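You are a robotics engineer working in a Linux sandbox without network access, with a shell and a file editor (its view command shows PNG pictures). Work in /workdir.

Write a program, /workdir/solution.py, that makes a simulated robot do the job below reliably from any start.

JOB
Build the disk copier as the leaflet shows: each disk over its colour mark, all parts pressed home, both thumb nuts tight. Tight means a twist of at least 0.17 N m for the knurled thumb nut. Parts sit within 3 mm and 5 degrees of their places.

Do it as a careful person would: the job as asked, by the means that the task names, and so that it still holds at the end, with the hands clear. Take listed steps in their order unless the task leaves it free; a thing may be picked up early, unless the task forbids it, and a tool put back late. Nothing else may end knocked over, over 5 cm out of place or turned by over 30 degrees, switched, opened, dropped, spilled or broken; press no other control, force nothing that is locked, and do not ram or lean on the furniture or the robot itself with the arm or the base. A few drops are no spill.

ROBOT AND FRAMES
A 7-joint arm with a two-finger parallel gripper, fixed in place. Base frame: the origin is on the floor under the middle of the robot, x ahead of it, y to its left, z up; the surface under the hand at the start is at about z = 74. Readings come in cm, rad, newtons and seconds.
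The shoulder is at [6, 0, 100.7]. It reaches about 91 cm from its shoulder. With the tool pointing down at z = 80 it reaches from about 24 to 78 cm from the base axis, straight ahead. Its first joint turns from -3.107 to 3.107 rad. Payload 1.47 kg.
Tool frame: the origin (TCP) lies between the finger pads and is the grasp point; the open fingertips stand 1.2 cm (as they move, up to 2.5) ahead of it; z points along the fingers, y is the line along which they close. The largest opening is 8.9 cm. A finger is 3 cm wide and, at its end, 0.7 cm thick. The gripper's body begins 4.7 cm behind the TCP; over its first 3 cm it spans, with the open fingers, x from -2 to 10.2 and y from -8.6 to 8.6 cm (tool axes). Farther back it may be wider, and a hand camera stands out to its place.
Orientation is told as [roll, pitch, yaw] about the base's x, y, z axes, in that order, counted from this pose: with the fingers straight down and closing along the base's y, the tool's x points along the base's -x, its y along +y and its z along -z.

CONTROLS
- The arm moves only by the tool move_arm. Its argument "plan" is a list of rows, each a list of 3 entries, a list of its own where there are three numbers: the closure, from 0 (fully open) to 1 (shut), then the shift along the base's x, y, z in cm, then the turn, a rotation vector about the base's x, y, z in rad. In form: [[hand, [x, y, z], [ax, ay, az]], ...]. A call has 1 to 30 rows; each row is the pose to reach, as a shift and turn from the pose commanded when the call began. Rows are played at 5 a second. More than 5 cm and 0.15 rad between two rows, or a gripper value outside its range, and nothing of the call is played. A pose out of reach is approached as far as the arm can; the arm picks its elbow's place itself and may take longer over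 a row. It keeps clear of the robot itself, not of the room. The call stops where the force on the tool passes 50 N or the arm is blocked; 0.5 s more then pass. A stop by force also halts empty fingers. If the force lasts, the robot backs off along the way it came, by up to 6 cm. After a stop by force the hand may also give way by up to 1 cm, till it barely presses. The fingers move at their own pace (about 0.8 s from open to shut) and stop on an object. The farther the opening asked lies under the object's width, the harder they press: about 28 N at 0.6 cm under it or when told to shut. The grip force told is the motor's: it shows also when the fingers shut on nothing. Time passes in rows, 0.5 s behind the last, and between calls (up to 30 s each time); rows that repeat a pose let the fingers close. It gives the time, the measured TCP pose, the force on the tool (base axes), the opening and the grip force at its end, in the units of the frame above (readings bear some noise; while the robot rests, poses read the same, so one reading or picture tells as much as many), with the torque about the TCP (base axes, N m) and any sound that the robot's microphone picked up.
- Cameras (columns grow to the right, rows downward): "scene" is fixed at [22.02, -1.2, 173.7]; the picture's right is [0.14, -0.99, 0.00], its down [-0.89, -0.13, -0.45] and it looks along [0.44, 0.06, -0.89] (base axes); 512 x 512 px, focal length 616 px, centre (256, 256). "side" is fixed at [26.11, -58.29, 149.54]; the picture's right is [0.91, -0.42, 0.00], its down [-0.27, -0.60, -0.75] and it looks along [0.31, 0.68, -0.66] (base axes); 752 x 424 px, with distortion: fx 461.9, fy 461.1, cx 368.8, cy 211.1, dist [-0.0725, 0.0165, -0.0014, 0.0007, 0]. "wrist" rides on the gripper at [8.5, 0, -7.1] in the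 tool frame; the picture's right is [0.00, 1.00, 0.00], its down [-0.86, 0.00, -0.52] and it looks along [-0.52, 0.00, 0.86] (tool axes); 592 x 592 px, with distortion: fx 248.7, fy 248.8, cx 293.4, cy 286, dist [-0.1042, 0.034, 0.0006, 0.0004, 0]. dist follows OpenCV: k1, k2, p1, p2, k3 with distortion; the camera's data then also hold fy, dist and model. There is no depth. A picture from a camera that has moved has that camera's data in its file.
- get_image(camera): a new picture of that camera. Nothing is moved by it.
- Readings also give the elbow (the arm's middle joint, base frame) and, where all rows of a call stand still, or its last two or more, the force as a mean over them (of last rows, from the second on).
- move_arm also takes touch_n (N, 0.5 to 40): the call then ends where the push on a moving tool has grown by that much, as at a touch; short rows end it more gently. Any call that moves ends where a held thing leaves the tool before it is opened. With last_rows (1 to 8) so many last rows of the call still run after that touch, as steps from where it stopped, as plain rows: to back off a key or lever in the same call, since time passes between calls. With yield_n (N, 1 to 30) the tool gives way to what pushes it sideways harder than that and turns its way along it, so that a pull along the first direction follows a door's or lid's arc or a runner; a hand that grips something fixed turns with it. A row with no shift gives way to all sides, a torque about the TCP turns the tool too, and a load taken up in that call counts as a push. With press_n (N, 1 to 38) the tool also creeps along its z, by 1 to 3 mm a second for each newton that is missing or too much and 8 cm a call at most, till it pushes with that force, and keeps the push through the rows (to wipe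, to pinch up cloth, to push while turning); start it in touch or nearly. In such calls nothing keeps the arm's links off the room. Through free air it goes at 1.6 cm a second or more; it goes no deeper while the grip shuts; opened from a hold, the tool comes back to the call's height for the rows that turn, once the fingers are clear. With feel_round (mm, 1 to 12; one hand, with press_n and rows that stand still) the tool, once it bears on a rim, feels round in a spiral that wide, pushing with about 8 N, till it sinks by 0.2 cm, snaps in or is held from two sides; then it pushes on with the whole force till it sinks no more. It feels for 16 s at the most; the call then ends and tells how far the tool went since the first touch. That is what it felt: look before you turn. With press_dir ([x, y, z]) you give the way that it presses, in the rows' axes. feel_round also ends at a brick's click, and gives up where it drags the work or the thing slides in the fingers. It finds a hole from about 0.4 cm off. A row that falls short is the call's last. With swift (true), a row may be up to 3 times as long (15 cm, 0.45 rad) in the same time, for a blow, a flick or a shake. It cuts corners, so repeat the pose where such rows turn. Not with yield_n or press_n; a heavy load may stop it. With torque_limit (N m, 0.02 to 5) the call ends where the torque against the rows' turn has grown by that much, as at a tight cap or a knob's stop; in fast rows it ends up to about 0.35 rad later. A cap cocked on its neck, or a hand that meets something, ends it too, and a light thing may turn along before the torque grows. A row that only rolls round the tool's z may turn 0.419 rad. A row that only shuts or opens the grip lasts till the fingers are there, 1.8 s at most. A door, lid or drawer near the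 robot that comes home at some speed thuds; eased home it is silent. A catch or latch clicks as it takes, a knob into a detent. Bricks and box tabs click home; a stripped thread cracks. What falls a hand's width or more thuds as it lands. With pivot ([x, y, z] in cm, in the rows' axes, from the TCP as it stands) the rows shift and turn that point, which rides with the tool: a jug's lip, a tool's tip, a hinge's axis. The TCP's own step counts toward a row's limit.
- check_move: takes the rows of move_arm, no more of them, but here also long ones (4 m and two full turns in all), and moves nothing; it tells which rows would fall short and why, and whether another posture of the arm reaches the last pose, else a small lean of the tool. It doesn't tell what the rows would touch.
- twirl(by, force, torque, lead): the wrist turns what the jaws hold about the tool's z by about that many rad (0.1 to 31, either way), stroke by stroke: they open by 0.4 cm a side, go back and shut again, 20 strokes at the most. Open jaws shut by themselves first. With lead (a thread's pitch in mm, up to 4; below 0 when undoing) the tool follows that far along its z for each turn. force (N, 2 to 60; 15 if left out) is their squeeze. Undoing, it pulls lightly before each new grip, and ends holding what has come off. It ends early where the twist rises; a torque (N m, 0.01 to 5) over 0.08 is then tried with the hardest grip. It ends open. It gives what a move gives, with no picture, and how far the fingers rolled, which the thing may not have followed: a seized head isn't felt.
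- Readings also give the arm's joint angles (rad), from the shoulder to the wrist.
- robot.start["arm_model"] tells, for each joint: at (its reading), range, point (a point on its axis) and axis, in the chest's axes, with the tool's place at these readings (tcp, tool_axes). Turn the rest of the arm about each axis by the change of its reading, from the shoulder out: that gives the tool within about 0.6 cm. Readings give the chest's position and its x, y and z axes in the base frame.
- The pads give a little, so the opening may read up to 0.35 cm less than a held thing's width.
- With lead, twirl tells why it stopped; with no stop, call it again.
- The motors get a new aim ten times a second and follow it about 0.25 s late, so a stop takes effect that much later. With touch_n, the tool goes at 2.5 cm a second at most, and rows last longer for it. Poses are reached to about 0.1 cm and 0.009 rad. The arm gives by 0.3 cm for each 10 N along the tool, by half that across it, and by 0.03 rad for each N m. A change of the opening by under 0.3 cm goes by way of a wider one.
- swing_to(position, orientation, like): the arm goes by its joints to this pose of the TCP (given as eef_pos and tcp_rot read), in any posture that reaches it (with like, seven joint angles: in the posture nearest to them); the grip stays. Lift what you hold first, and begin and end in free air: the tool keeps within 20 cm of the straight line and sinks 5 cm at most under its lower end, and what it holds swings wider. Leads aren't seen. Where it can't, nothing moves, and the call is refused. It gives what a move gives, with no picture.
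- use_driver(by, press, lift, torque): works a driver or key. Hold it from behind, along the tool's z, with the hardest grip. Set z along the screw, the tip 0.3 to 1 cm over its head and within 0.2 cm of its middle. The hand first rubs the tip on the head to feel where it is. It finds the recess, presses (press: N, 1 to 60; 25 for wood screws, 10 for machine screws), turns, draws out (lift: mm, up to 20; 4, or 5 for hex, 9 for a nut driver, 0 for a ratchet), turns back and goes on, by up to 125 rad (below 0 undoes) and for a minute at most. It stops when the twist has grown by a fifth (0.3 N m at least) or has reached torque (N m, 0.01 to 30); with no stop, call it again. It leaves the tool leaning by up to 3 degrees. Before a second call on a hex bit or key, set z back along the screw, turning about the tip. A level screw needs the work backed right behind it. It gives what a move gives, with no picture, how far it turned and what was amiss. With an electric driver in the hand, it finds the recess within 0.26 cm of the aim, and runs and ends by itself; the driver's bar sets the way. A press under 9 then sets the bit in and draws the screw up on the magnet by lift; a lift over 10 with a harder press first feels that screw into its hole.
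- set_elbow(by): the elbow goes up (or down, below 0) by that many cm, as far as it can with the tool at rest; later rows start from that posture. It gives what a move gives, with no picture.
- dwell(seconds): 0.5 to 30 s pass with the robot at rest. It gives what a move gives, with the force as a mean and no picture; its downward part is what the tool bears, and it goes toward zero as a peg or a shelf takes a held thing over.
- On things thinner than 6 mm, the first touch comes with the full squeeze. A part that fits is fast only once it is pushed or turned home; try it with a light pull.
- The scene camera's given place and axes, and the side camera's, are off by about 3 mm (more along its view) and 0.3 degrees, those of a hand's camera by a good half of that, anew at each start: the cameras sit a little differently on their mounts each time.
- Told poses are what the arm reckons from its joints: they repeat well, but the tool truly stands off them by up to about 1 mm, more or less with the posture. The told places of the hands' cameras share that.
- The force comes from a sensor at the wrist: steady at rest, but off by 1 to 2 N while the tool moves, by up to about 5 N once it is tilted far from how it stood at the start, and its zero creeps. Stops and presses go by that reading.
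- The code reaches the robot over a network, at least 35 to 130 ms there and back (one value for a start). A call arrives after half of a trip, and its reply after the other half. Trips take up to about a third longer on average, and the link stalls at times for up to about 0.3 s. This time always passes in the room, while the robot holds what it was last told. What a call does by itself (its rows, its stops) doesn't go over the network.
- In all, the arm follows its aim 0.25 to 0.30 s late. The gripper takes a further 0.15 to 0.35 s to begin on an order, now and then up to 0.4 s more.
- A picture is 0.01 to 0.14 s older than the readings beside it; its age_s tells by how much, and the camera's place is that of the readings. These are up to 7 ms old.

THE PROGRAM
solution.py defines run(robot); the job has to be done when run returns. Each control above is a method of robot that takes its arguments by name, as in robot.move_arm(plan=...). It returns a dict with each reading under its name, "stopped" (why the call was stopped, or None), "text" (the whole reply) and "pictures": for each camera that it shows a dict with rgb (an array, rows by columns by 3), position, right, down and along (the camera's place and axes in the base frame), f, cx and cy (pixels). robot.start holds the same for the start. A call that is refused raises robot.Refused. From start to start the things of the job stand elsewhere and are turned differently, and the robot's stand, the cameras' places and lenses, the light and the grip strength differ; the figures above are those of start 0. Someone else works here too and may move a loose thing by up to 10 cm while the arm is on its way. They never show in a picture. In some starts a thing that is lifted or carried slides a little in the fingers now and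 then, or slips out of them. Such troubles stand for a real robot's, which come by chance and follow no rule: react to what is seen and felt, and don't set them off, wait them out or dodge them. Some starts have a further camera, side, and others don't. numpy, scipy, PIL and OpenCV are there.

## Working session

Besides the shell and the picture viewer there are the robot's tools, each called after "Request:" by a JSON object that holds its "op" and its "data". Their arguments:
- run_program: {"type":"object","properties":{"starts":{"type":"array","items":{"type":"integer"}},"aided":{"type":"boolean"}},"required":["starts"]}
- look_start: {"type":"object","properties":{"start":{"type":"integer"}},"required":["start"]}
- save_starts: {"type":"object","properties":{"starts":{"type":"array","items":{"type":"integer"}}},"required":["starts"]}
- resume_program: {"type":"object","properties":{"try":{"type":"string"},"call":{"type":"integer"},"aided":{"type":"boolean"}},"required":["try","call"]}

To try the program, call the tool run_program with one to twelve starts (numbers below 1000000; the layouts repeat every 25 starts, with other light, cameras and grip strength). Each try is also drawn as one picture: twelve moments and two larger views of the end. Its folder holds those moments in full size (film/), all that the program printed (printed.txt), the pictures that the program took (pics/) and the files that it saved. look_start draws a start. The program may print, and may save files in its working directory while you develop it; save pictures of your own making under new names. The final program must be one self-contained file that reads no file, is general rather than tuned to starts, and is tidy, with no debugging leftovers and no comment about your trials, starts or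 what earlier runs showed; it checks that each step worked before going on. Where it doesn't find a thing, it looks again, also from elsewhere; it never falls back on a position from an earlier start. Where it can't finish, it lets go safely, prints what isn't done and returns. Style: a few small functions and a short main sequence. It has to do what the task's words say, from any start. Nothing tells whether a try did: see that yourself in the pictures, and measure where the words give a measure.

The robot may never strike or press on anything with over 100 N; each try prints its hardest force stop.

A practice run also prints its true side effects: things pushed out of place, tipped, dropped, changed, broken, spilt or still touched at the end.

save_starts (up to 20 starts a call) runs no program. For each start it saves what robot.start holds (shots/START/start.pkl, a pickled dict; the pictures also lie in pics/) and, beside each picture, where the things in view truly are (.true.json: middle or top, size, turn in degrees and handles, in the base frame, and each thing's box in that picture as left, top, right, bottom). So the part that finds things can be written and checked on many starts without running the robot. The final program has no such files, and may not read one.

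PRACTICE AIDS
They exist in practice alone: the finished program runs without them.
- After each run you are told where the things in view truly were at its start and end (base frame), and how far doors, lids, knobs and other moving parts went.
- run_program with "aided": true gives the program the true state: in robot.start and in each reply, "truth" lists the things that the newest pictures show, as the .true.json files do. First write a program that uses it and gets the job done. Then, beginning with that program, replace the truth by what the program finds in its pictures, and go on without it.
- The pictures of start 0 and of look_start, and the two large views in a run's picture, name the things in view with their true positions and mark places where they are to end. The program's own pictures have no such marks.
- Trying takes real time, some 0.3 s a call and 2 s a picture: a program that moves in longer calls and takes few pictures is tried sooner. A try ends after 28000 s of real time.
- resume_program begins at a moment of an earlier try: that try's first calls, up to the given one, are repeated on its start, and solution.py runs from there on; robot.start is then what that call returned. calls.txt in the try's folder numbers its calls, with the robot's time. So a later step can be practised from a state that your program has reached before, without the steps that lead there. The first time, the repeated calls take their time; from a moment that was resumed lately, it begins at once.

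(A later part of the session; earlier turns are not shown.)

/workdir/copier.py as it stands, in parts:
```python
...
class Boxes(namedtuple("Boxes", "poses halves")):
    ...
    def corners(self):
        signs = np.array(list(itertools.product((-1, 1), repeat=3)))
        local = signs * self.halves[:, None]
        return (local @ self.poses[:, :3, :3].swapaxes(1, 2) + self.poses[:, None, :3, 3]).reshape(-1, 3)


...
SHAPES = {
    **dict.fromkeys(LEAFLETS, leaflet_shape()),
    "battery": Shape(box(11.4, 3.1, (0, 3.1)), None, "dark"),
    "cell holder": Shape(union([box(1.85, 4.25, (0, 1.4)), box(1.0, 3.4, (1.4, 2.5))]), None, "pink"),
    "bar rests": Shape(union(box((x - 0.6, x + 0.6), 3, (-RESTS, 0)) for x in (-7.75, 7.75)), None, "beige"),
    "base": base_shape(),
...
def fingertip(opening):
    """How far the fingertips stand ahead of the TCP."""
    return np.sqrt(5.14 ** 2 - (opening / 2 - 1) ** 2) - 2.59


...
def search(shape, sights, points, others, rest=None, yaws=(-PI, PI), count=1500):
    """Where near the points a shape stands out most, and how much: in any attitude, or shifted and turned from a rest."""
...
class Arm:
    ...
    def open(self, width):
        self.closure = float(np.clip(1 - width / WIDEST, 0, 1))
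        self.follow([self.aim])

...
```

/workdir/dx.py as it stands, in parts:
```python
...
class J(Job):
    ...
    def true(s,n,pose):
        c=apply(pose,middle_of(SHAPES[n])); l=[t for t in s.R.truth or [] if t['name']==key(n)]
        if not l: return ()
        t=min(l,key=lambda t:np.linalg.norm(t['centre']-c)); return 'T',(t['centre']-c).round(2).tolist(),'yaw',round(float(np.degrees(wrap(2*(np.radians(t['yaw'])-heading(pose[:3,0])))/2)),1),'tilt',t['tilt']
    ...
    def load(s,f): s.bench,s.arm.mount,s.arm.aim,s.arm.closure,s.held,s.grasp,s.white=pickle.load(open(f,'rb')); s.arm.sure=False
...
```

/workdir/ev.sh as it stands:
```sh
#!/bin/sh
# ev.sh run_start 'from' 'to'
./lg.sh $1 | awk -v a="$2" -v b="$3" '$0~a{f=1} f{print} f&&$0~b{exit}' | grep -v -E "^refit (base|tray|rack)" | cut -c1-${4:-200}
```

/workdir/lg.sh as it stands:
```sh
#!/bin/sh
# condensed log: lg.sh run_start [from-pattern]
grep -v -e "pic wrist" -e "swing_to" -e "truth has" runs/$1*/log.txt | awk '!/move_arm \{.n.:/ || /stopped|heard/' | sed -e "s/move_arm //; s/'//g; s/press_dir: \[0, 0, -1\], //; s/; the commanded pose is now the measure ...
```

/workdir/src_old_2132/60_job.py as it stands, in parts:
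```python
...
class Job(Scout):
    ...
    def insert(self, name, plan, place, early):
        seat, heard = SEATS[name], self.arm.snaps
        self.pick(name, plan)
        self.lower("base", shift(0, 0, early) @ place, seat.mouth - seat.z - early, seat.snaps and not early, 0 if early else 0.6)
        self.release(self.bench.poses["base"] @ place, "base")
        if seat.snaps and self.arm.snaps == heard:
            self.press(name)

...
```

View /workdir/v/a.png

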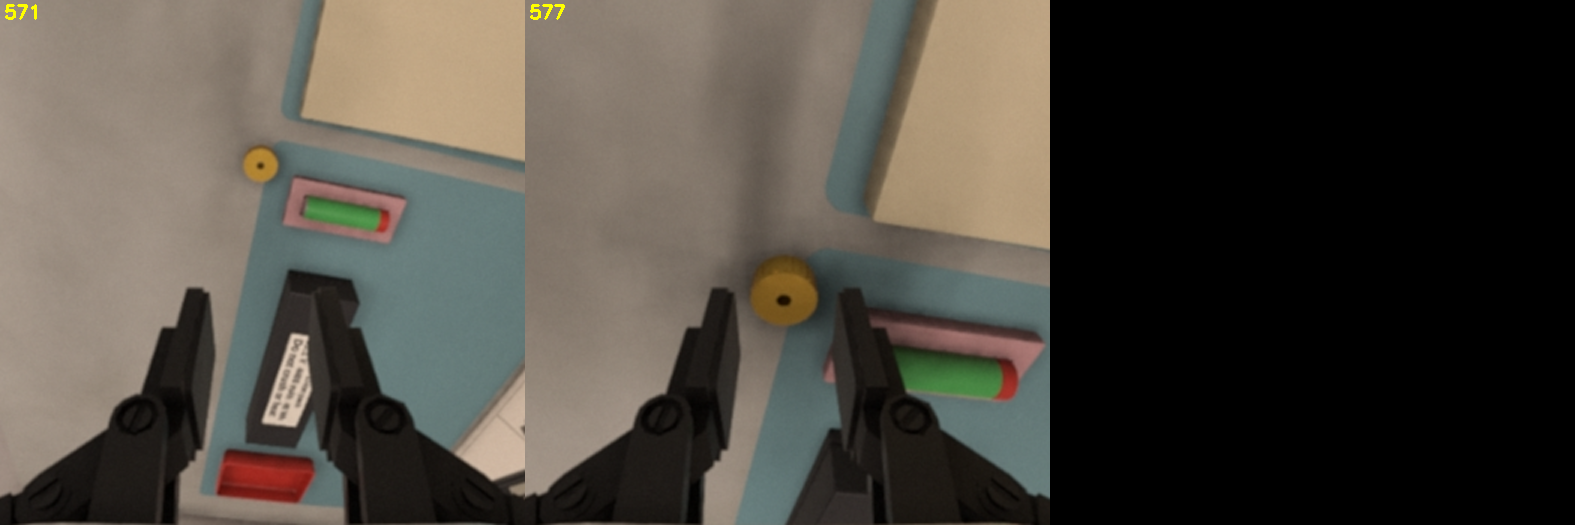

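```bash
cd /workdir && for d in runs/026_* runs/023_*; do echo $d $(grep -E "^AT (cell|battery)" $d/log.txt | sed -e 's/, -*0.0, -*0.0//') $(grep -c "^AT .*leaflet" $d/log.txt); done; grep -E "^order|Looking again" runs/026_*/log.txt | cut -d: -f2 | tr '\n' ';'
```

```text
runs/026_start404 AT battery [53.64, -61.49, 74.0, -89.13] AT cell holder [53.62, -43.9, 74.0, -88.92] 3
runs/026_start407 AT battery [53.83, -61.21, 74.0, -90.78] AT cell holder [53.75, -43.64, 74.0, 91.92] 3
runs/026_start412 AT battery [53.48, -51.25, 74.0, -88.95] AT cell holder [53.39, -33.3, 74.0, 72.68] 3
runs/026_start413 AT battery [53.96, -66.46, 74.0, -88.82] AT cell holder [53.82, -48.77, 74.0, 88.52] 3
runs/026_start414 AT battery [53.37, -56.16, 74.0, -90.07] AT cell holder [54.48, -39.64, 74.0, -72.12] 3
runs/026_start419 AT battery [58.91, -56.3, 74.0, -90.05] AT cell holder [58.77, -38.79, 74.0, 87.88] 3
runs/026_start420 AT battery [53.69, -56.33, 74.0, -89.71] AT cell holder [53.71, -38.91, 74.0, -88.99] 3
runs/026_start422 AT battery [53.9, -66.28, 74.0, -89.02] AT cell holder [53.65, -48.86, 74.0, -90.21] 3
runs/023_start326 AT battery [53.69, -61.26, 74.0, 89.79] AT cell holder [53.68, -43.78, 74.0, -88.69] 3
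runs/023_start327 AT battery [53.51, -66.38, 74.0, 90.78] AT cell holder [50.06, -48.91, 74.0, -83.35] 3
runs/023_start328 AT battery [55.47, -48.09, 74.0, -166.21] AT cell holder [53.68, -38.6, 74.0, 89.47] AT battery [53.61, -56.32, 74.0, -86.59] AT cell holder [53.61, -38.59, 74.0, 89.05] 5
runs/023_start333 AT battery [53.37, -51.37, 74.0, 90.93] AT cell holder [53.55, -33.91, 74.0, -91.39] 1
runs/023_start335 AT battery [53.34, -56.25, 74.0, -90.11] AT cell holder [61.09, -37.83, 74.0, 75.5] 3
runs/023_start343 AT battery [53.79, -56.25, 74.0, -88.21] AT cell holder [42.9, -41.14, 74.0, -15.13] 3
runs/023_start346 AT battery [53.21, -56.17, 74.0, -88.45] AT cell holder [53.5, -38.7, 74.0, 91.53] 3
runs/023_start348 AT battery [53.5, -66.38, 74.0, 91.38] AT cell holder [54.88, -47.6, 74.0, 83.31] 2
order [2 3 1 4 5 0] 0.12;order [3 0 5 2 4 1] 0.69;order [3 0 5 2 4 1] 0.83;order [0 1 2 3 4 5] 0.55;order [2 4 3 0 5 1] 0.02;order [0 1 2 3 4 5] 0.76;order [3 0 5 2 4 1] 0.51;order [1 2 5 3 4 0] 0.11;order [3 0 5 2 4 1] 0.76;order [0 1 2 3 4 5] 0.59;order [3 5 2 0 4 1] 0.02;order [0 1 2 3 4 5] 0.77;order [3 2 5 4 0 1] 0.12;order [3 0 5 2 4 1] 0.8;order [3 0 5 2 4 1] 0.82;order [0 1 2 3 4 5] 0.55;order [4 3 1 0 5 2] 0.01;order [0 1 2 3 4 5] 0.81;order [4 2 1 0 5 3] 0.14;order [3 0 5 2 4 1] 0.83;order [3 0 5 2 4 1] 0.82;order [0 1 2 3 4 5] 0.67;order [2 4 3 0 5 1] 0.01;order [0 1 2 3 4 5] 0.86;order [0 1 3 5 4 2] 0.13;order [3 0 5 2 4 1] 0.56;order [3 0 5 2 4 1] 0.74;order [0 1 2 3 4 5] 0.56;order [4 3 1 0 5 2] 0.02;order [0 1 2 3 4 5] 0.77;order [5 2 4 3 0 1] 0.11;order [3 0 5 2 4 1] 0.63;order [3 0 5 2 4 1] 0.75;order [0 1 2 3 4 5] 0.41;order [2 1 3 0 5 4] 0.11;order [0 1 2 3 4 5] 0.86;order [3 0 5 2 4 1] 0.78;order [4 3 2 0 5 1] 0.12;order [3 0 5 2 4 1] 0.81;order [0 1 2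 3 4 5] 0.56;order [2 3 4 0 5 1] 0.03;order [0 1 2 3 4 5] 0.77;order [1 2 4 0 5 3] 0.12;order [3 0 5 2 4 1] 0.84;order [3 0 5 2 4 1] 0.83;order [0 1 2 3 4 5] 0.48;order [1 4 3 0 5 2] 0.04;order [0 1 2 3 4 5] 0.83;
```

```bash
cd /workdir && python3 - <<'E'
import glob,re,collections
import sys; sys.path.insert(0,'.')
from copier import *
rows=collections.defaultdict(list)
for d in sorted(glob.glob('runs/02[036]_*')):
    plan=None; cur=None
    for l in open(d+'/log.txt'):
        if l.startswith('PLAN') and 'None None' not in l:
            m=re.match(r'PLAN (.*?) ([0-9.]+) ([0-9.]+) (\[.*\]) ',l); plan=(m.group(1),float(m.group(3)),eval(m.group(4))); cur=None
        if plan and cur is None and "'d': [" in l and l.split("'d': ")[1].split(']')[0].endswith('2.5') and 'touch' not in l:
            n,w,t=plan; top=SHAPES[n].solid.corners()[:,2].max() if 'disk' not in n or w<6 else 10.0
            cur=[d[-3:],w,round(top-(t[2]-fingertip(w)),1),int(abs(t[3])>5 or abs(t[4])>5),0.0]; rows[n.split()[-1]].append(cur)
        if cur and l.startswith('inhand'):
            m=re.search(r' T \[([^\]]*)\]',l); z=eval(l.split('] [')[0][7:]+']')[2] if 'TAKEN' in l else 0
            if cur[4]!='SLIP': cur[4]=round(min(cur[4],z+(eval(m.group(1))[2] if m else 0)),1)
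        if cur and 'left the tool' in l: cur[4]='SLIP'
for n,r in rows.items():
    c=collections.defaultdict(list)
    for s,w,dep,lean,res in r: c[(w,dep,lean)].append(res)
    print(n)
    for k in sorted(c): print('   ',k,len(c[k]),[x for x in c[k] if x=='SLIP' or x<-0.25])
E
```

```text
module
    (1.8, np.float64(3.4), 1) 1 []
    (2.2, np.float64(0.7), 1) 2 []
    (2.2, np.float64(0.9), 1) 19 [-0.3, 'SLIP', -0.3, -0.3]
    (2.2, np.float64(1.4), 1) 1 []
    (2.2, np.float64(1.5), 1) 2 []
    (2.2, np.float64(1.8), 1) 1 []
    (2.2, np.float64(2.9), 1) 1 []
    (3.0, np.float64(0.7), 1) 2 []
    (3.0, np.float64(0.9), 1) 2 []
    (3.0, np.float64(1.7), 1) 1 []
sink
    (2.4, np.float64(0.8), 1) 2 []
    (2.4, np.float64(0.9), 1) 11 [-0.4]
    (2.4, np.float64(1.0), 1) 5 []
    (2.4, np.float64(1.1), 1) 10 []
    (2.4, np.float64(1.3), 1) 3 []
    (2.4, np.float64(1.8), 1) 1 []
    (2.4, np.float64(2.6), 1) 1 []
    (2.4, np.float64(3.0), 1) 1 []
    (2.4, np.float64(3.3), 1) 2 []
    (2.4, np.float64(4.1), 1) 1 []
memory
    (0.3, np.float64(1.0), 0) 3 []
    (0.3, np.float64(1.1), 1) 2 []
    (0.3, np.float64(1.3), 1) 1 []
    (6.8, np.float64(1.0), 1) 3 []
    (6.8, np.float64(1.3), 1) 1 []
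    (6.8, np.float64(1.4), 1) 17 []
    (6.8, np.float64(1.5), 0) 16 []
    (6.8, np.float64(1.5), 1) 5 []
fan
    (1.5, np.float64(1.9), 1) 1 []
    (1.5, np.float64(3.2), 1) 1 []
    (6.0, np.float64(2.2), 0) 1 [-0.6]
    (6.0, np.float64(3.0), 1) 15 []
    (6.0, np.float64(3.1), 0) 3 []
    (6.0, np.float64(3.6), 1) 1 []
    (6.0, np.float64(3.7), 1) 1 [-0.5]
    (6.0, np.float64(3.9), 1) 1 []
stick
    (0.78, np.float64(1.7), 1) 3 []
    (0.78, np.float64(2.4), 1) 1 []
    (0.78, np.float64(2.5), 1) 2 []
    (1.64, np.float64(2.4), 1) 18 [-0.3]
filter
    (2.12, np.float64(1.4), 1) 4 []
    (2.12, np.float64(1.5), 1) 20 [-0.3, -0.4, -0.4]
wall
    (0.8, np.float64(2.6), 0) 25 [-1.2, 'SLIP']
    (0.8, np.float64(4.4), 0) 15 []
    (0.8, np.float64(5.2), 0) 9 [-0.3, -2.1]
disk
    (7.0, np.float64(1.0), 0) 8 []
    (7.0, np.float64(1.1), 1) 12 [-0.4, 'SLIP', -0.3]
    (7.0, np.float64(1.3), 1) 2 []
    (7.0, np.float64(2.2), 0) 27 ['SLIP', -0.5, -0.6, -0.4]
    (7.0, np.float64(2.4), 1) 1 []
    (7.0, np.float64(2.6), 0) 76 ['SLIP', -0.4, -0.4, 'SLIP', 'SLIP', -1.7, -0.4, -0.5]
    (7.0, np.float64(2.6), 1) 1 []
    (7.0, np.float64(2.7), 1) 11 ['SLIP']
    (7.0, np.float64(2.8), 1) 1 []
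    (7.0, np.float64(3.8), 1) 1 []
    (7.0, np.float64(10.6), 1) 1 []
bar
    (4.78, np.float64(0.2), 1) 3 ['SLIP', 'SLIP']
    (4.78, np.float64(0.3), 1) 2 []
    (4.78, np.float64(0.5), 1) 1 []
    (4.78, np.float64(0.6), 0) 19 ['SLIP', 'SLIP']
    (4.78, np.float64(0.7), 1) 1 []
    (4.78, np.float64(1.0), 1) 2 []
    (4.78, np.float64(1.2), 1) 1 []
nut
    (2.4, np.float64(0.1), 1) 2 []
    (2.4, np.float64(0.5), 1) 1 []
    (2.4, np.float64(0.6), 1) 2 [-0.4]
    (2.4, np.float64(0.7), 1) 1 []
    (2.4, np.float64(0.8), 0) 6 []
    (2.4, np.float64(1.0), 0) 47 ['SLIP']
    (2.4, np.float64(1.1), 1) 1 []
    (2.4, np.float64(1.2), 1) 3 []
    (2.4, np.float64(1.5), 1) 2 []
    (2.4, np.float64(1.8), 1) 2 []
    (2.4, np.float64(3.2), 1) 1 []
    (2.4, np.float64(3.4), 1) 1 []
    (2.4, np.float64(5.3), 1) 3 []
    (2.4, np.float64(5.6), 1) 1 []
```

```bash
cd /workdir && grep -H -E "^(FOUND|RESULT) (back|front) wall|^(FOUND|RESULT) .*(memory|filter)" runs/024_*/log.txt runs/025_*/log.txt | cut -c6-150; python3 - <<'E'
import json,glob
for t in json.load(open(glob.glob('shots/0/pics/*scene.true.json')[0])) if True else []:
    pass
d=json.load(open(glob.glob('shots/0/pics/*scene.true.json')[0]))
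d=d if isinstance(d,list) else d.get('things',d)
for t in d: print(t['name'],t.get('size'))
E
```

```text
024_start326/log.txt:FOUND outer memory [49.31, -10.13, 76.5, -0.26, 0.0, -45.59] base T [19.99, -19.87, -1.7] yaw -44.4 tilt 3
024_start326/log.txt:RESULT outer memory FAILED
024_start326/log.txt:RESULT inner memory FAILED
024_start326/log.txt:FOUND dust filter [51.24, 17.39, 76.86, 178.37, -69.77, -179.11] None T [0.01, -0.04, 0.09] yaw 0.1 tilt 110
024_start326/log.txt:RESULT dust filter FAILED
024_start326/log.txt:RESULT back wall FAILED
024_start326/log.txt:RESULT front wall FAILED
024_start327/log.txt:RESULT back wall ok
024_start327/log.txt:RESULT front wall ok
024_start328/log.txt:FOUND outer memory [54.13, -2.59, 76.59, -0.57, -0.15, -2.06] base T [15.18, -22.42, -1.79] yaw -88.9 tilt 0
024_start328/log.txt:RESULT outer memory FAILED
024_start328/log.txt:FOUND inner memory [52.12, -2.49, 75.39, 0.13, -0.12, -1.72] base T [16.08, -22.21, -0.89] yaw -47.3 tilt 90
024_start328/log.txt:RESULT inner memory FAILED
024_start328/log.txt:FOUND dust filter [51.51, 21.09, 77.09, -179.03, 68.3, 0.68] None T [0.0, -0.02, 0.05] yaw 0.3 tilt 111
024_start328/log.txt:RESULT dust filter FAILED
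024_start328/log.txt:RESULT back wall FAILED
024_start328/log.txt:RESULT front wall FAILED
024_start333/log.txt:RESULT back wall ok
024_start333/log.txt:RESULT front wall ok
024_start335/log.txt:RESULT back wall ok
024_start335/log.txt:RESULT front wall ok
024_start343/log.txt:FOUND outer memory [46.14, -5.94, 76.57, -0.46, -0.01, -6.49] base T [22.96, -18.87, -1.77] yaw -81.5 tilt 1
024_start343/log.txt:RESULT outer memory FAILED
024_start343/log.txt:RESULT inner memory FAILED
024_start343/log.txt:RESULT dust filter FAILED
024_start343/log.txt:RESULT back wall FAILED
024_start343/log.txt:RESULT front wall FAILED
024_start346/log.txt:RESULT back wall ok
024_start346/log.txt:RESULT front wall ok
024_start348/log.txt:RESULT outer memory FAILED
024_start348/log.txt:RESULT inner memory FAILED
024_start348/log.txt:RESULT dust filter FAILED
024_start348/log.txt:RESULT back wall FAILED
024_start348/log.txt:RESULT front wall FAILED
025_start326/log.txt:RESULT back wall ok
025_start326/log.txt:RESULT front wall ok
025_start328/log.txt:RESULT back wall ok
025_start328/log.txt:RESULT front wall ok
025_start343/log.txt:RESULT back wall ok
025_start343/log.txt:RESULT front wall ok
025_start348/log.txt:RESULT back wall ok
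025_start348/log.txt:RESULT front wall ok
disk copier base [26.0, 10.0, 15.9]
ribbed guide wall [10.4, 0.8, 8.8]
ribbed guide wall [10.4, 0.8, 8.8]
square case fan [1.5, 6.0, 6.0]
white dust filter [0.5, 6.2, 7.8]
top bar [26.2, 4.8, 0.6]
copier memory module [0.3, 6.8, 3.0]
copier memory module [0.3, 6.8, 3.0]
gold heat sink [2.4, 2.4, 2.0]
black power module [2.2, 3.0, 1.8]
purple boot stick [0.8, 1.7, 4.5]
red disk caddy [1.0, 7.0, 11.5]
orange disk caddy [1.0, 7.0, 11.5]
yellow disk caddy [1.0, 7.0, 11.5]
green disk caddy [1.0, 7.0, 11.5]
blue disk caddy [1.0, 7.0, 11.5]
```

```bash
cd /workdir && python3 - <<'E'
import glob,re,collections,numpy as np
inh=collections.defaultdict(list); ref=collections.defaultdict(list); ops=collections.defaultdict(list)
for d in sorted(glob.glob('runs/02[3456]_*')):
    n=None; w=None
    for l in open(d+'/log.txt'):
        if l.startswith('PLAN') and 'None None' not in l:
            m=re.match(r'PLAN (.*?) ([0-9.]+) ([0-9.]+) (\[.*\]) ',l); n=m.group(1); w=float(m.group(3)); first=True
        m=re.search(r' T \[([^\]]*)\]',l); t=np.linalg.norm(eval(m.group(1))) if m else -1
        if l.startswith('inhand'):
            sh=eval(re.findall(r'\[[^\]]*\]',l)[0 if 'same' in l else 1]); inh[n.split()[-1]].append((max(sh),round(t,1),d[5:],n))
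        m2=re.match(r'refit (\w+ disk) \[.*?\] ([0-9.]+) (\d+)',l)
        if m2: ref['disk'].append((float(m2.group(2)),round(t,1),d[5:],m2.group(1)))
        m3=re.search(r"'d': \[.*, 2.5\]\}.* o ([0-9.]+) ([0-9.]+)",l)
        if m3 and w and 'touch' not in l and float(m3.group(2))>15 and first: ops[(n.split()[-1],w)].append(round(float(m3.group(1))-w,2)); first=False
for k,v in inh.items():
    v.sort(); print(k,len(v),[(a,float(b),c[2:3]+c[-3:]) for a,b,c,_ in v[:9]])
v=sorted(ref['disk']); print([(a,float(b),c[2:3]+c[-3:],e[0]) for a,b,c,e in v[:50]])
for k,v in ops.items(): v.sort(); print(k,len(v),v[:3],v[-4:])
E
```

```text
module 46 [(0.63, 0.1, '3335'), (0.68, 0.1, '3326'), (0.68, 0.1, '3348'), (0.69, 0.1, '6404'), (0.7, 0.0, '6413'), (0.7, 0.1, '5335'), (0.71, 0.1, '3346'), (0.71, 0.1, '3348'), (0.71, 0.1, '5346')]
sink 49 [(0.61, 0.0, '6404'), (0.61, 0.1, '6420'), (0.62, 0.1, '6413'), (0.62, 0.1, '6420'), (0.63, 0.0, '6404'), (0.63, 0.2, '3326'), (0.64, 0.0, '3348'), (0.64, 0.0, '6420'), (0.64, 0.1, '6413')]
memory 64 [(0.52, 0.0, '3335'), (0.53, 0.0, '6419'), (0.55, 0.1, '6419'), (0.58, 0.0, '3328'), (0.58, 0.0, '3343'), (0.58, 0.1, '3335'), (0.59, 0.0, '3343'), (0.59, 0.1, '3335'), (0.6, 0.0, '3343')]
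fan 43 [(0.51, 0.1, '6420'), (0.56, 0.1, '3326'), (0.56, 0.1, '3333'), (0.58, 0.1, '6420'), (0.59, 0.1, '3333'), (0.59, 0.1, '3348'), (0.59, 0.1, '6404'), (0.59, 0.2, '6413'), (0.6, 0.1, '3328')]
stick 77 [(0.57, 1.1, '4326'), (0.57, 1.1, '4326'), (0.58, 0.1, '4328'), (0.6, 0.1, '4328'), (0.62, 0.1, '6422'), (0.65, 0.1, '3328'), (0.66, 0.1, '6422'), (0.69, 1.1, '4326'), (0.71, 0.1, '5335')]
filter 38 [(0.62, 0.1, '4326'), (0.62, 0.1, '6420'), (0.64, 0.1, '4326'), (0.64, 0.2, '4326'), (0.64, 0.3, '4326'), (0.66, 0.0, '6420'), (0.66, 0.1, '6404'), (0.66, 0.2, '4326'), (0.68, 0.1, '6404')]
wall 100 [(0.44, 0.0, '6404'), (0.44, 0.1, '5348'), (0.44, 0.1, '6422'), (0.45, 0.0, '6422'), (0.46, 0.0, '6419'), (0.46, 0.1, '5348'), (0.47, 0.0, '6419'), (0.47, 0.1, '5328'), (0.47, 0.1, '6404')]
disk 259 [(0.26, 1.2, '5343'), (0.28, 1.0, '5343'), (0.58, 0.7, '3346'), (0.62, 1.4, '4333'), (0.64, -1.0, '3333'), (0.66, 0.3, '4333'), (0.68, 0.1, '4335'), (0.69, -1.0, '6420'), (0.69, -1.0, '6420')]
bar 42 [(0.63, 1.4, '6420'), (0.64, 1.4, '6420'), (0.67, 0.1, '3328'), (0.69, 0.0, '3328'), (0.78, 0.0, '6404'), (0.79, 0.1, '6420'), (0.8, 0.0, '6420'), (0.8, 0.1, '3343'), (0.8, 0.1, '6414')]
nut 112 [(0.67, -1.0, '3328'), (0.75, -1.0, '3335'), (0.75, -1.0, '6404'), (0.76, -1.0, '6413'), (0.77, -1.0, '6404'), (0.78, -1.0, '5333'), (0.79, -1.0, '3328'), (0.79, -1.0, '3348'), (0.79, -1.0, '6420')]
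[(0.26, 11.3, '5328', 'g'), (0.27, 1.6, '3326', 'o'), (0.31, -1.0, '4333', 'w'), (0.31, 17.5, '4346', 'g'), (0.33, -1.0, '5328', 'w'), (0.38, 1.0, '5343', 'r'), (0.41, 39.0, '3326', 'o'), (0.42, 39.0, '3326', 'o'), (0.43, 2.1, '3326', 'o'), (0.44, 1.0, '5343', 'r'), (0.45, 24.7, '3346', 'b'), (0.46, 0.7, '4346', 'o'), (0.54, 2.1, '4333', 'y'), (0.54, 2.1, '4333', 'y'), (0.56, 0.8, '4346', 'r'), (0.58, 0.4, '4333', 'r'), (0.64, 0.8, '4346', 'o'), (0.66, 0.1, '5328', 'r'), (0.68, 0.1, '5328', 'r'), (0.68, 0.1, '6404', 'r'), (0.68, 0.4, '4333', 'r'), (0.68, 0.8, '4346', 'r'), (0.69, 0.1, '6404', 'r'), (0.7, 0.1, '5326', 'r'), (0.7, 0.1, '5326', 'r'), (0.7, 0.1, '6413', 'o'), (0.71, 0.0, '5348', 'r'), (0.71, 0.1, '3326', 'o'), (0.71, 0.1, '5343', 'r'), (0.71, 0.1, '5348', 'o'), (0.71, 0.1, '6413', 'o'), (0.71, 0.1, '6419', 'o'), (0.72, -1.0, '6420', 'w'), (0.72, 0.1, '3326', 'o'), (0.72, 0.1, '5326', 'r'), (0.72, 0.1, '5326', 'r'), (0.72, 0.1, '6414', 'o'), (0.73, -1.0, '5326', 'w'), (0.73, -1.0, '5328', 'w'), (0.73, -1.0, '6420', 'w'), (0.73, 0.0, '5328', 'o'), (0.73, 0.0, '5328', 'r'), (0.73, 0.0, '5348', 'r'), (0.73, 0.1, '3328', 'o'), (0.73, 0.1, '3328', 'r'), (0.73, 0.1, '5326', 'o'), (0.73, 0.1, '5343', 'o'), (0.73, 0.1, '5343', 'o'), (0.73, 0.1, '5343', 'r'), (0.73, 0.1, '6412', 'o')]
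('module', 2.2) 21 [-0.01, 0.0, 0.0] [0.01, 0.01, 0.01, 0.01]
('sink', 2.4) 34 [-0.01, -0.01, -0.01] [0.02, 0.02, 0.02, 0.02]
('memory', 6.8) 30 [0.0, 0.0, 0.0] [0.0, 0.01, 0.01, 0.01]
('fan', 6.0) 27 [-0.02, -0.02, -0.01] [0.01, 0.01, 0.01, 0.01]
('stick', 1.64) 27 [0.03, 0.04, 0.04] [0.09, 0.09, 0.09, 0.09]
('filter', 2.12) 19 [0.07, 0.08, 0.08] [0.09, 0.09, 0.09, 0.09]
('wall', 0.8) 57 [0.03, 0.03, 0.03] [0.05, 0.05, 0.05, 0.05]
('disk', 7.0) 171 [-4.61, -4.6, -4.45] [0.01, 0.01, 0.01, 0.36]
('bar', 4.78) 29 [0.01, 0.01, 0.01] [0.03, 0.03, 0.03, 0.03]
('nut', 2.4) 72 [-0.21, -0.21, -0.21] [0.0, 0.0, 0.02, 0.02]
('stick', 0.78) 6 [0.01, 0.01, 0.02] [0.02, 0.03, 0.03, 0.03]
('memory', 0.3) 10 [0.02, 0.02, 0.02] [0.03, 0.03, 0.03, 0.07]
('module', 1.8) 1 [-0.02] [-0.02]
('module', 3.0) 8 [-0.01, 0.0, 0.0] [0.01, 0.01, 0.01, 0.01]
('filter', 6.16) 8 [0.03, 0.03, 0.03] [0.03, 0.03, 0.04, 0.05]
('disk', 0.94) 17 [0.0, 0.0, 0.0] [0.03, 0.03, 0.03, 0.03]
```

```bash
cd /workdir && cat t55.py; ./ev.sh 026_start420 "STEP top bar" "STEP left" 170 | grep -v "touch_n: 6,n: 3" | head -70
```

```text
from fd import *
import copier,sys,time
C=cases(DISKRUNS,'disk')
out=[]
for i in [1,3,4,5,6,7,8,10,11,12,14,15,16,17,18,19,20,21,22,23][int(sys.argv[1])::2]:
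    c=C[i]; f=Fall(c); V=f.views(0,10); n=c['name']; sh=SHAPES[n]; t=time.process_time()
    S=f.sights(sh.colour,V); others=f.bench.solids(); home=f.bench.home(n)[0]
    if c['T']: spot=c['T'][0]+RANDOM.normal(size=3)*.7
    else: spot=apply(search(sh,S,lattice(home,9,(0.5,2,4,6.5),1.0),others,count=3000)[0],middle_of(sh))
    V=[v for v in V if v.shows(spot[None],others)[0]][-5:]; S=f.sights(sh.colour,V)
    starts = lattice(shift(spot + 0.6 * Z), 0.7, [0], 0.7).reshape(-1, 3)
    floors = np.unique((starts[:, 2] - ray_hits(starts, -Z, others)).round(1))
    m,p=locate(sh,spot,S,others,floors); k=fit(sh,p,V,others,loose(.05,.01,.05,.01))
    print(i,n,len(V),c['T'] and c['T'][1],round(m,2),round(k.share,2),show(p),None if not c['T'] else round(np.linalg.norm(apply(p,middle_of(sh))-c['T'][0]),2),round(time.process_time()-t),flush=True)
    im=overlay(V[-2],sh,p,others,n=300); cv2.putText(im,str(i),(4,18),0,.6,(255,0,255),2); out.append(im)
dev.save('ab'[int(sys.argv[1])],dev.grid(out,5))
STEP top bar call 821
PLAN top bar 11.98 4.78 [4.17,0.0,2.74,0.0,15.0,0.0] 0 cpu 0.4
ASIDE top bar
PLAN top bar 6.94 4.78 [4.04,0.0,2.26,-0.0,-15.0,180.0] 0 cpu 0.4
refit top bar [0.01,0.02,-0.0,-0.0,-0.01,-0.1] 0.67 290 T [-0.0,0.06,-0.02] yaw 0.3 tilt 0
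refit top bar [-0.0,-0.01,-0.02,0.0,-0.01,0.04] 0.72 580 T [0.01,0.06,-0.0] yaw 0.3 tilt 0
  #828 {touch_n: 6,n: 4,d: [-0.01,0.01,-1.88]} [67.26,-5.65,77.45] F [0.9,-0.5,-1.1] M [0.11,0.12,0.05] o 5.52 0.0
inhand same [0.79,0.79,0.8]  T [-0.02,0.0,0.01] yaw 0.2 tilt 0
  #833 {touch_n: 3,n: 11,d: [0.0,0.0,-2.2]} [67.37,-5.51,77.46] F [0.5,-0.3,-0.6] M [0.04,0.07,0.04] o 4.8 26.9 row 9: touch the 
refit top bar [-0.02,0.03,-0.01,0.0,-0.01,-0.01] 0.84 290 T [-0.07,0.04,-0.02] yaw 0.1 tilt 0
PLAN top bar 11.98 4.78 [4.17,0.0,2.74,0.0,15.0,0.0] 0 cpu 0.4
refit top bar [-0.01,0.01,-0.0,0.0,0.0,0.12] 0.69 268 T [-0.08,0.03,-0.02] yaw 0.0 tilt 0
refit top bar [-0.01,0.0,-0.01,0.0,0.0,-0.03] 0.7 485 T [-0.08,0.03,-0.01] yaw 0.1 tilt 0
  #843 {touch_n: 6,n: 4,d: [0.0,0.01,-1.38]} [67.37,-5.62,77.95] F [0.8,-0.4,-1.4] M [0.1,0.12,0.04] o 5.55 0.1
  #846 {n: 10,d: [-10.68,1.67,13.73]} [60.96,-4.68,97.17] F [1.1,-0.3,-0.2] M [0.05,0.16,0.04] o 0.0 20.5 row 8: the held thing left the tool
PRINT Trouble with the top bar: it slipped out of the fingers.
AGAIN top bar call 850
locate left nut [ 45.6 -13.2  74.6] 4 2.29 [45.65,-13.1,74.0,-0.0,-0.0,80.57] cpu 15.4
locate right nut [ 77.  -33.3  74.9] 4 2.27 [76.96,-33.19,74.01,0.0,0.0,-68.07] cpu 16.7
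PLAN top bar 12.3 4.78 [4.17,0.0,2.74,-0.0,-15.0,180.0] 0 cpu 0.3
refit top bar [-0.07,-0.02,-0.0,0.0,-0.0,-0.09] 0.51 290 T [-0.1,-1.39,-0.01] yaw 0.0 tilt 0
refit top bar [-0.04,0.01,-0.01,0.0,-0.01,0.11] 0.58 580 T [-0.11,-1.42,-0.0] yaw -0.1 tilt 0
  #934 {touch_n: 6,n: 4,d: [0.01,0.04,-1.42]} [66.96,-5.36,77.93] F [0.2,0.4,-1.4] M [-0.01,0.03,0.03] o 5.52 0.0
inhand same [0.61,0.59,0.64]  T [-0.0,-1.39,0.02] yaw -0.0 tilt 1
inhand same [0.61,0.61,0.63]  T [0.01,-1.4,0.0] yaw -0.0 tilt 1
  #942 {touch_n: 4,n: 11,d: [0.0,-0.0,-2.2]} [56.71,-3.99,92.25] F [0.5,0.5,-1.0] M [-0.11,0.1,0.04] o 4.8 27.4 row 11: touch the
  #943 {touch_n: 5,n: 12,d: [0.0,0.0,-1.38]} [56.73,-4.0,92.25] F [0.5,0.1,-0.7] M [-0.02,0.09,0.04] o 4.8 27.4 row 4: touch the 
  #946 {touch_n: 4,n: 11,d: [0.0,-0.0,-2.2]} [57.45,-4.01,92.24] F [0.6,0.2,-0.9] M [-0.02,0.12,0.04] o 4.8 27.5 row 11: touch the
slide 0.42
  #949 {touch_n: 4,n: 11,d: [0.0,-0.0,-2.2]} [56.82,-4.01,92.27] F [0.4,0.2,-1.1] M [-0.01,0.08,0.04] o 4.8 27.2 row 9: touch the 
  #952 {touch_n: 4,n: 11,d: [0.0,-0.0,-2.2]} [56.86,-3.98,92.24] F [0.5,0.2,-1.2] M [0.04,0.1,0.05] o 4.8 27.5 row 9: touch the 
  #955 {touch_n: 4,n: 11,d: [0.0,-0.0,-2.2]} [56.68,-4.04,92.26] F [0.2,0.3,-1.2] M [-0.01,0.06,0.03] o 4.8 27.7 row 9: touch the 
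  #958 {touch_n: 4,n: 11,d: [0.0,-0.0,-2.2]} [56.9,-4.03,92.26] F [0.5,0.4,-1.0] M [-0.01,0.08,0.05] o 4.8 27.5 row 9: touch the 
  #961 {touch_n: 4,n: 11,d: [0.0,-0.0,-2.2]} [56.75,-3.9,92.24] F [0.6,-0.7,-1.3] M [0.01,0.06,0.03] o 4.8 27.5 row 9: touch the 
  #964 {touch_n: 4,n: 11,d: [0.0,-0.0,-2.2]} [56.7,-4.16,92.28] F [0.6,0.3,-1.1] M [0.08,0.08,0.03] o 4.8 28.1 row 9: touch the 
  #967 {touch_n: 4,n: 11,d: [0.0,-0.0,-2.2]} [56.96,-3.93,93.03] F [0.4,0.5,-1.4] M [-0.01,0.05,0.02] o 1.56 2.5 row 5: the held thing left the tool
PRINT Trouble with the top bar: it slipped out of the fingers.
AGAIN top bar call 971
locate top bar [61.7 -1.  85.8] 4 1.46 [59.82,-1.44,87.09,-0.82,0.05,99.63] T [-0.01,0.04,0.01] yaw 0.4 tilt 0 cpu 12.1
locate left nut [ 45.8 -12.9  75. ] 4 2.31 [45.65,-13.1,74.0,0.0,-0.0,170.27] cpu 23.1
locate right nut [ 77.2 -33.1  74.9] 4 2.28 [76.95,-33.19,74.0,-0.0,0.0,-69.49] cpu 16.5
PLAN top bar 9.44 4.78 [-3.71,0.0,2.4,0.0,7.5,-180.0] 1 cpu 0.3
ASIDE top bar
PLAN top bar 7.28 4.78 [-4.38,0.0,2.0,0.0,22.5,180.0] 1 cpu 0.3
refit top bar [-0.01,-0.03,0.01,0.0,-0.0,0.02] 0.86 268 T [-0.05,0.04,0.0] yaw 0.3 tilt 0
refit top bar [0.0,0.01,0.01,0.0,-0.0,0.01] 0.85 496 T [-0.03,0.04,-0.01] yaw 0.3 tilt 0
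  #1076 {touch_n: 6,n: 5,d: [-0.01,0.0,-2.04]} [60.51,-5.77,89.11] F [0.5,0.7,-1.6] M [-0.02,0.08,0.04] o 5.6 0.1
inhand same [0.79,0.79,0.79]  T [-0.08,-0.01,-0.06] yaw 0.1 tilt 1
  #1081 {touch_n: 3,n: 11,d: [0.0,0.0,-2.2]} [67.37,-5.86,77.23] F [0.8,0.9,-1.6] M [-0.05,0.03,0.02] o 4.8 27.8 row 9: touch the 
refit top bar [0.0,-0.11,-0.01,0.0,-0.0,0.14] 0.69 268 T [-0.05,0.07,-0.02] yaw -0.0 tilt 0
PLAN top bar 11.98 4.78 [-4.17,0.0,2.74,0.0,15.0,180.0] 1 cpu 0.3
refit top bar [-0.0,0.03,-0.0,-0.0,0.0,0.02] 0.7 268 T [-0.02,0.07,-0.02] yaw -0.0 tilt 0
refit top bar [0.01,-0.03,-0.01,-0.0,-0.0,0.01] 0.67 486 T [-0.05,0.06,-0.01] yaw -0.0 tilt 0
  #1091 {touch_n: 6,n: 4,d: [0.03,0.01,-1.38]} [67.46,-5.63,77.95] F [0.7,0.6,-1.7] M [-0.03,0.1,0.04] o 5.55 0.1
inhand same [0.82,0.85,0.85]  T [-0.04,0.02,0.01] yaw 0.5 tilt 0
inhand same [0.81,0.84,0.85]  T [-0.06,0.04,0.02] yaw 0.5 tilt 0
  #1099 {touch_n: 4,n: 11,d: [0.0,-0.0,-2.2]} [56.64,-3.92,91.99] F [0.3,0.8,-2.8] M [-0.11,0.05,0.05] o 4.8 27.5
  #1100 {touch_n: 5,n: 10,d: [0.0,0.0,-1.12]} [56.67,-3.91,91.47] F [0.4,0.8,-1.4] M [-0.03,0.08,0.09] o 4.8 27.3 row 8: touch the 
lowered [0.02,-0.04,0.01,0.04,-0.03,-0.17]
PROUD?
refit top bar [0.02,-0.1,0.0,-0.0,-0.12,-0.08] 0.76 218 T [-0.06,0.05,-0.0] yaw 0.3 tilt 0
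STEP left nut call 1103
```

```bash
cd /workdir && for s in 404 412 419 422; do grep -E "^PLAN .*(disk|bar|wall|filter)" runs/026_start$s/log.txt | cut -c6-90 | sed 's/, /,/g; s/ cpu.*//' | tr '\n' '|'; echo; echo; done; cat t46.py | head -30
```

```text
dust filter 3.9 2.12 [-0.0,0.0,8.87,0.0,-7.5,-180.0] 0|back wall 2.97 0.8 [-0.0,-0.2,8.71,0.0,0.0,-180.0] 0|front wall 2.56 0.8 [-0.0,-0.2,6.11,0.0,0.0,0.0] 0|red disk 2.15 7.0 [-0.0,0.0,9.7,0.0,0.0,-180.0] 0|orange disk 6.45 7.0 [0.0,0.0,10.8,0.0,15.0,0.0] 1|yellow disk 2.06 7.0 [0.8,0.0,9.3,0.0,0.0,-180.0] 0|green disk 2.06 7.0 [0.8,0.0,9.3,0.0,0.0,-180.0] 0|blue disk 2.06 7.0 [0.8,0.0,9.3,0.0,0.0,-180.0] 0|white disk 2.07 7.0 [0.8,0.0,9.3,0.0,0.0,-180.0] 0|top bar 9.48 4.78 [-2.32,0.0,2.58,0.0,-7.5,0.0] 1|top bar 9.48 4.78 [-2.32,0.0,2.58,0.0,-7.5,0.0] 1|top bar 7.26 4.78 [-2.78,0.0,1.8,0.0,22.5,180.0] 0|top bar 14.09 4.78 [4.65,0.0,2.65,0.0,22.5,0.0] 0|

dust filter 3.9 2.12 [-0.0,0.0,8.87,0.0,-7.5,-180.0] 0|back wall 2.97 0.8 [-0.0,-0.2,8.71,0.0,0.0,-180.0] 0|front wall 2.56 0.8 [-0.0,-0.2,6.91,0.0,0.0,-180.0] 0|red disk 2.15 7.0 [-0.0,0.0,9.7,0.0,0.0,-180.0] 0|orange disk 6.45 7.0 [0.0,0.0,10.8,-0.0,-15.0,180.0] 1|yellow disk 2.06 7.0 [0.8,0.0,9.3,0.0,0.0,-180.0] 0|green disk 2.06 7.0 [0.8,0.0,9.3,0.0,0.0,-180.0] 0|blue disk 2.06 7.0 [0.8,0.0,9.3,0.0,0.0,-180.0] 0|white disk 2.5 7.0 [1.06,0.0,9.22,0.0,-7.5,-180.0] 0|top bar 5.8 4.78 [-0.0,0.0,2.36,0.0,0.0,-180.0] 0|

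dust filter 3.9 2.12 [-0.0,0.0,8.87,0.0,-7.5,-180.0] 0|back wall 2.98 0.8 [-0.0,-0.2,8.71,0.0,0.0,-180.0] 0|front wall 2.56 0.8 [-0.0,-0.2,6.11,0.0,0.0,0.0] 0|red disk 3.06 7.0 [-0.0,0.0,9.7,0.0,0.0,-180.0] 0|orange disk 7.24 7.0 [0.14,0.0,10.57,-0.0,-22.5,180.0] 1|yellow disk 2.07 7.0 [0.8,0.0,9.3,0.0,0.0,-180.0] 0|green disk 3.1 7.0 [1.06,0.0,9.22,0.0,-7.5,-180.0] 0|blue disk 2.2 7.0 [0.8,0.0,9.3,0.0,0.0,-180.0] 0|white disk 3.29 7.0 [1.1,0.0,9.11,-0.0,-15.0,180.0] 0|top bar 5.8 4.78 [-0.0,0.0,2.36,0.0,0.0,-180.0] 0|

dust filter 4.43 2.12 [0.0,0.0,8.93,-0.0,-15.0,180.0] 0|back wall 2.98 0.8 [-0.0,-0.2,8.71,0.0,0.0,0.0] 0|front wall 2.56 0.8 [-0.0,-0.2,6.11,0.0,0.0,-180.0] 0|red disk 2.15 7.0 [-0.0,0.0,9.7,0.0,0.0,0.0] 0|orange disk 6.4 7.0 [-0.0,0.0,10.9,0.0,0.0,0.0] 1|yellow disk 2.28 7.0 [1.1,0.0,9.3,0.0,0.0,0.0] 0|green disk 2.28 7.0 [1.1,0.0,9.3,0.0,0.0,0.0] 0|blue disk 2.28 7.0 [1.1,0.0,9.3,0.0,0.0,0.0] 0|white disk 2.28 7.0 [1.1,0.0,9.3,0.0,0.0,0.0] 0|top bar 7.4 4.78 [-2.0,0.0,2.36,0.0,0.0,-180.0] 1|top bar 4.44 4.78 [-1.32,0.0,1.91,0.0,7.5,-180.0] 0|top bar 7.39 4.78 [-2.0,0.0,2.36,0.0,0.0,-180.0] 1|

"""offline: can fallen parts be taken to seat or home?"""
from dx import *
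import pickle,sys,time,warnings; warnings.simplefilter('ignore')
class O(Job):
    def __init__(s,d,f):
        s.bench=pickle.load(open(f,'rb'))[0]; s.linkage=Linkage(pickle.load(open(f'shots/{int(d[-3:])%25}/start.pkl','rb'))); s.shoulder=s.linkage.points[0]; s.missed=[]
        s.arm=type('A',(),{'look':lambda s:None})()
    def pick(s,n,p): s.n=n; print('      ',n,round(p.cost,1),show(p.tool@DOWN),end=' -> ')
    def set_down(s,pose,h=None): s.bench.put(s.n,pose,h); print(show(pose),h)
    def sight(s,*a): pass
def state(r,n):
    d=f'runs/{r}'; k=[l.split()[-1] for l in open(d+'/log.txt') if l.startswith('STEP '+n)][0]; return O(d,f'{d}/state_{k}.pkl')
def drop(o,n,rng,atts):
    b=o.bench; home=b.poses[n][:3,3]; obs=b.solids(n)
    for _ in range(3000):
        xy=home[:2]+rng.normal(size=2)*9; A=turn(rng.uniform(-PI,PI)*Z)@ATTITUDES[rng.choice(atts)]
        z=TABLE+30-ray_hits(np.r_[xy,TABLE+30][None],-Z,obs)[0]
        if z>TABLE+2: continue
        p=resting(SHAPES[n],np.r_[xy,z],A); s=SHAPES[n].solid.at(shift(0.05*Z)@p)
        if gap(s.poses[None],s.halves,obs)[0]>0: return p
if __name__=='__main__':
  rng=np.random.default_rng(1)
  for n,atts in (('yellow disk',[3,4]),('inner memory',[3,4]),('dust filter',[3,4]),('boot stick',[3,4]),('front wall',[1,2]),('fan',[3,4])):
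    for r in sys.argv[1:]:
      for t in range(3):
        o=state(r,n); p=drop(o,n,rng,atts); o.bench.put(n,p); t0=time.time()
        a=o.plan_fitting(n)[0]
        h=np.inf
        if n in o.bench.slots:
            hp=o.bench.home(n)[0]; goals=np.array([hp@k for k in SHAPES[n].alike]); h=o.plan(n,grasps_of(n),goals,np.zeros(len(goals)),3).cost
```

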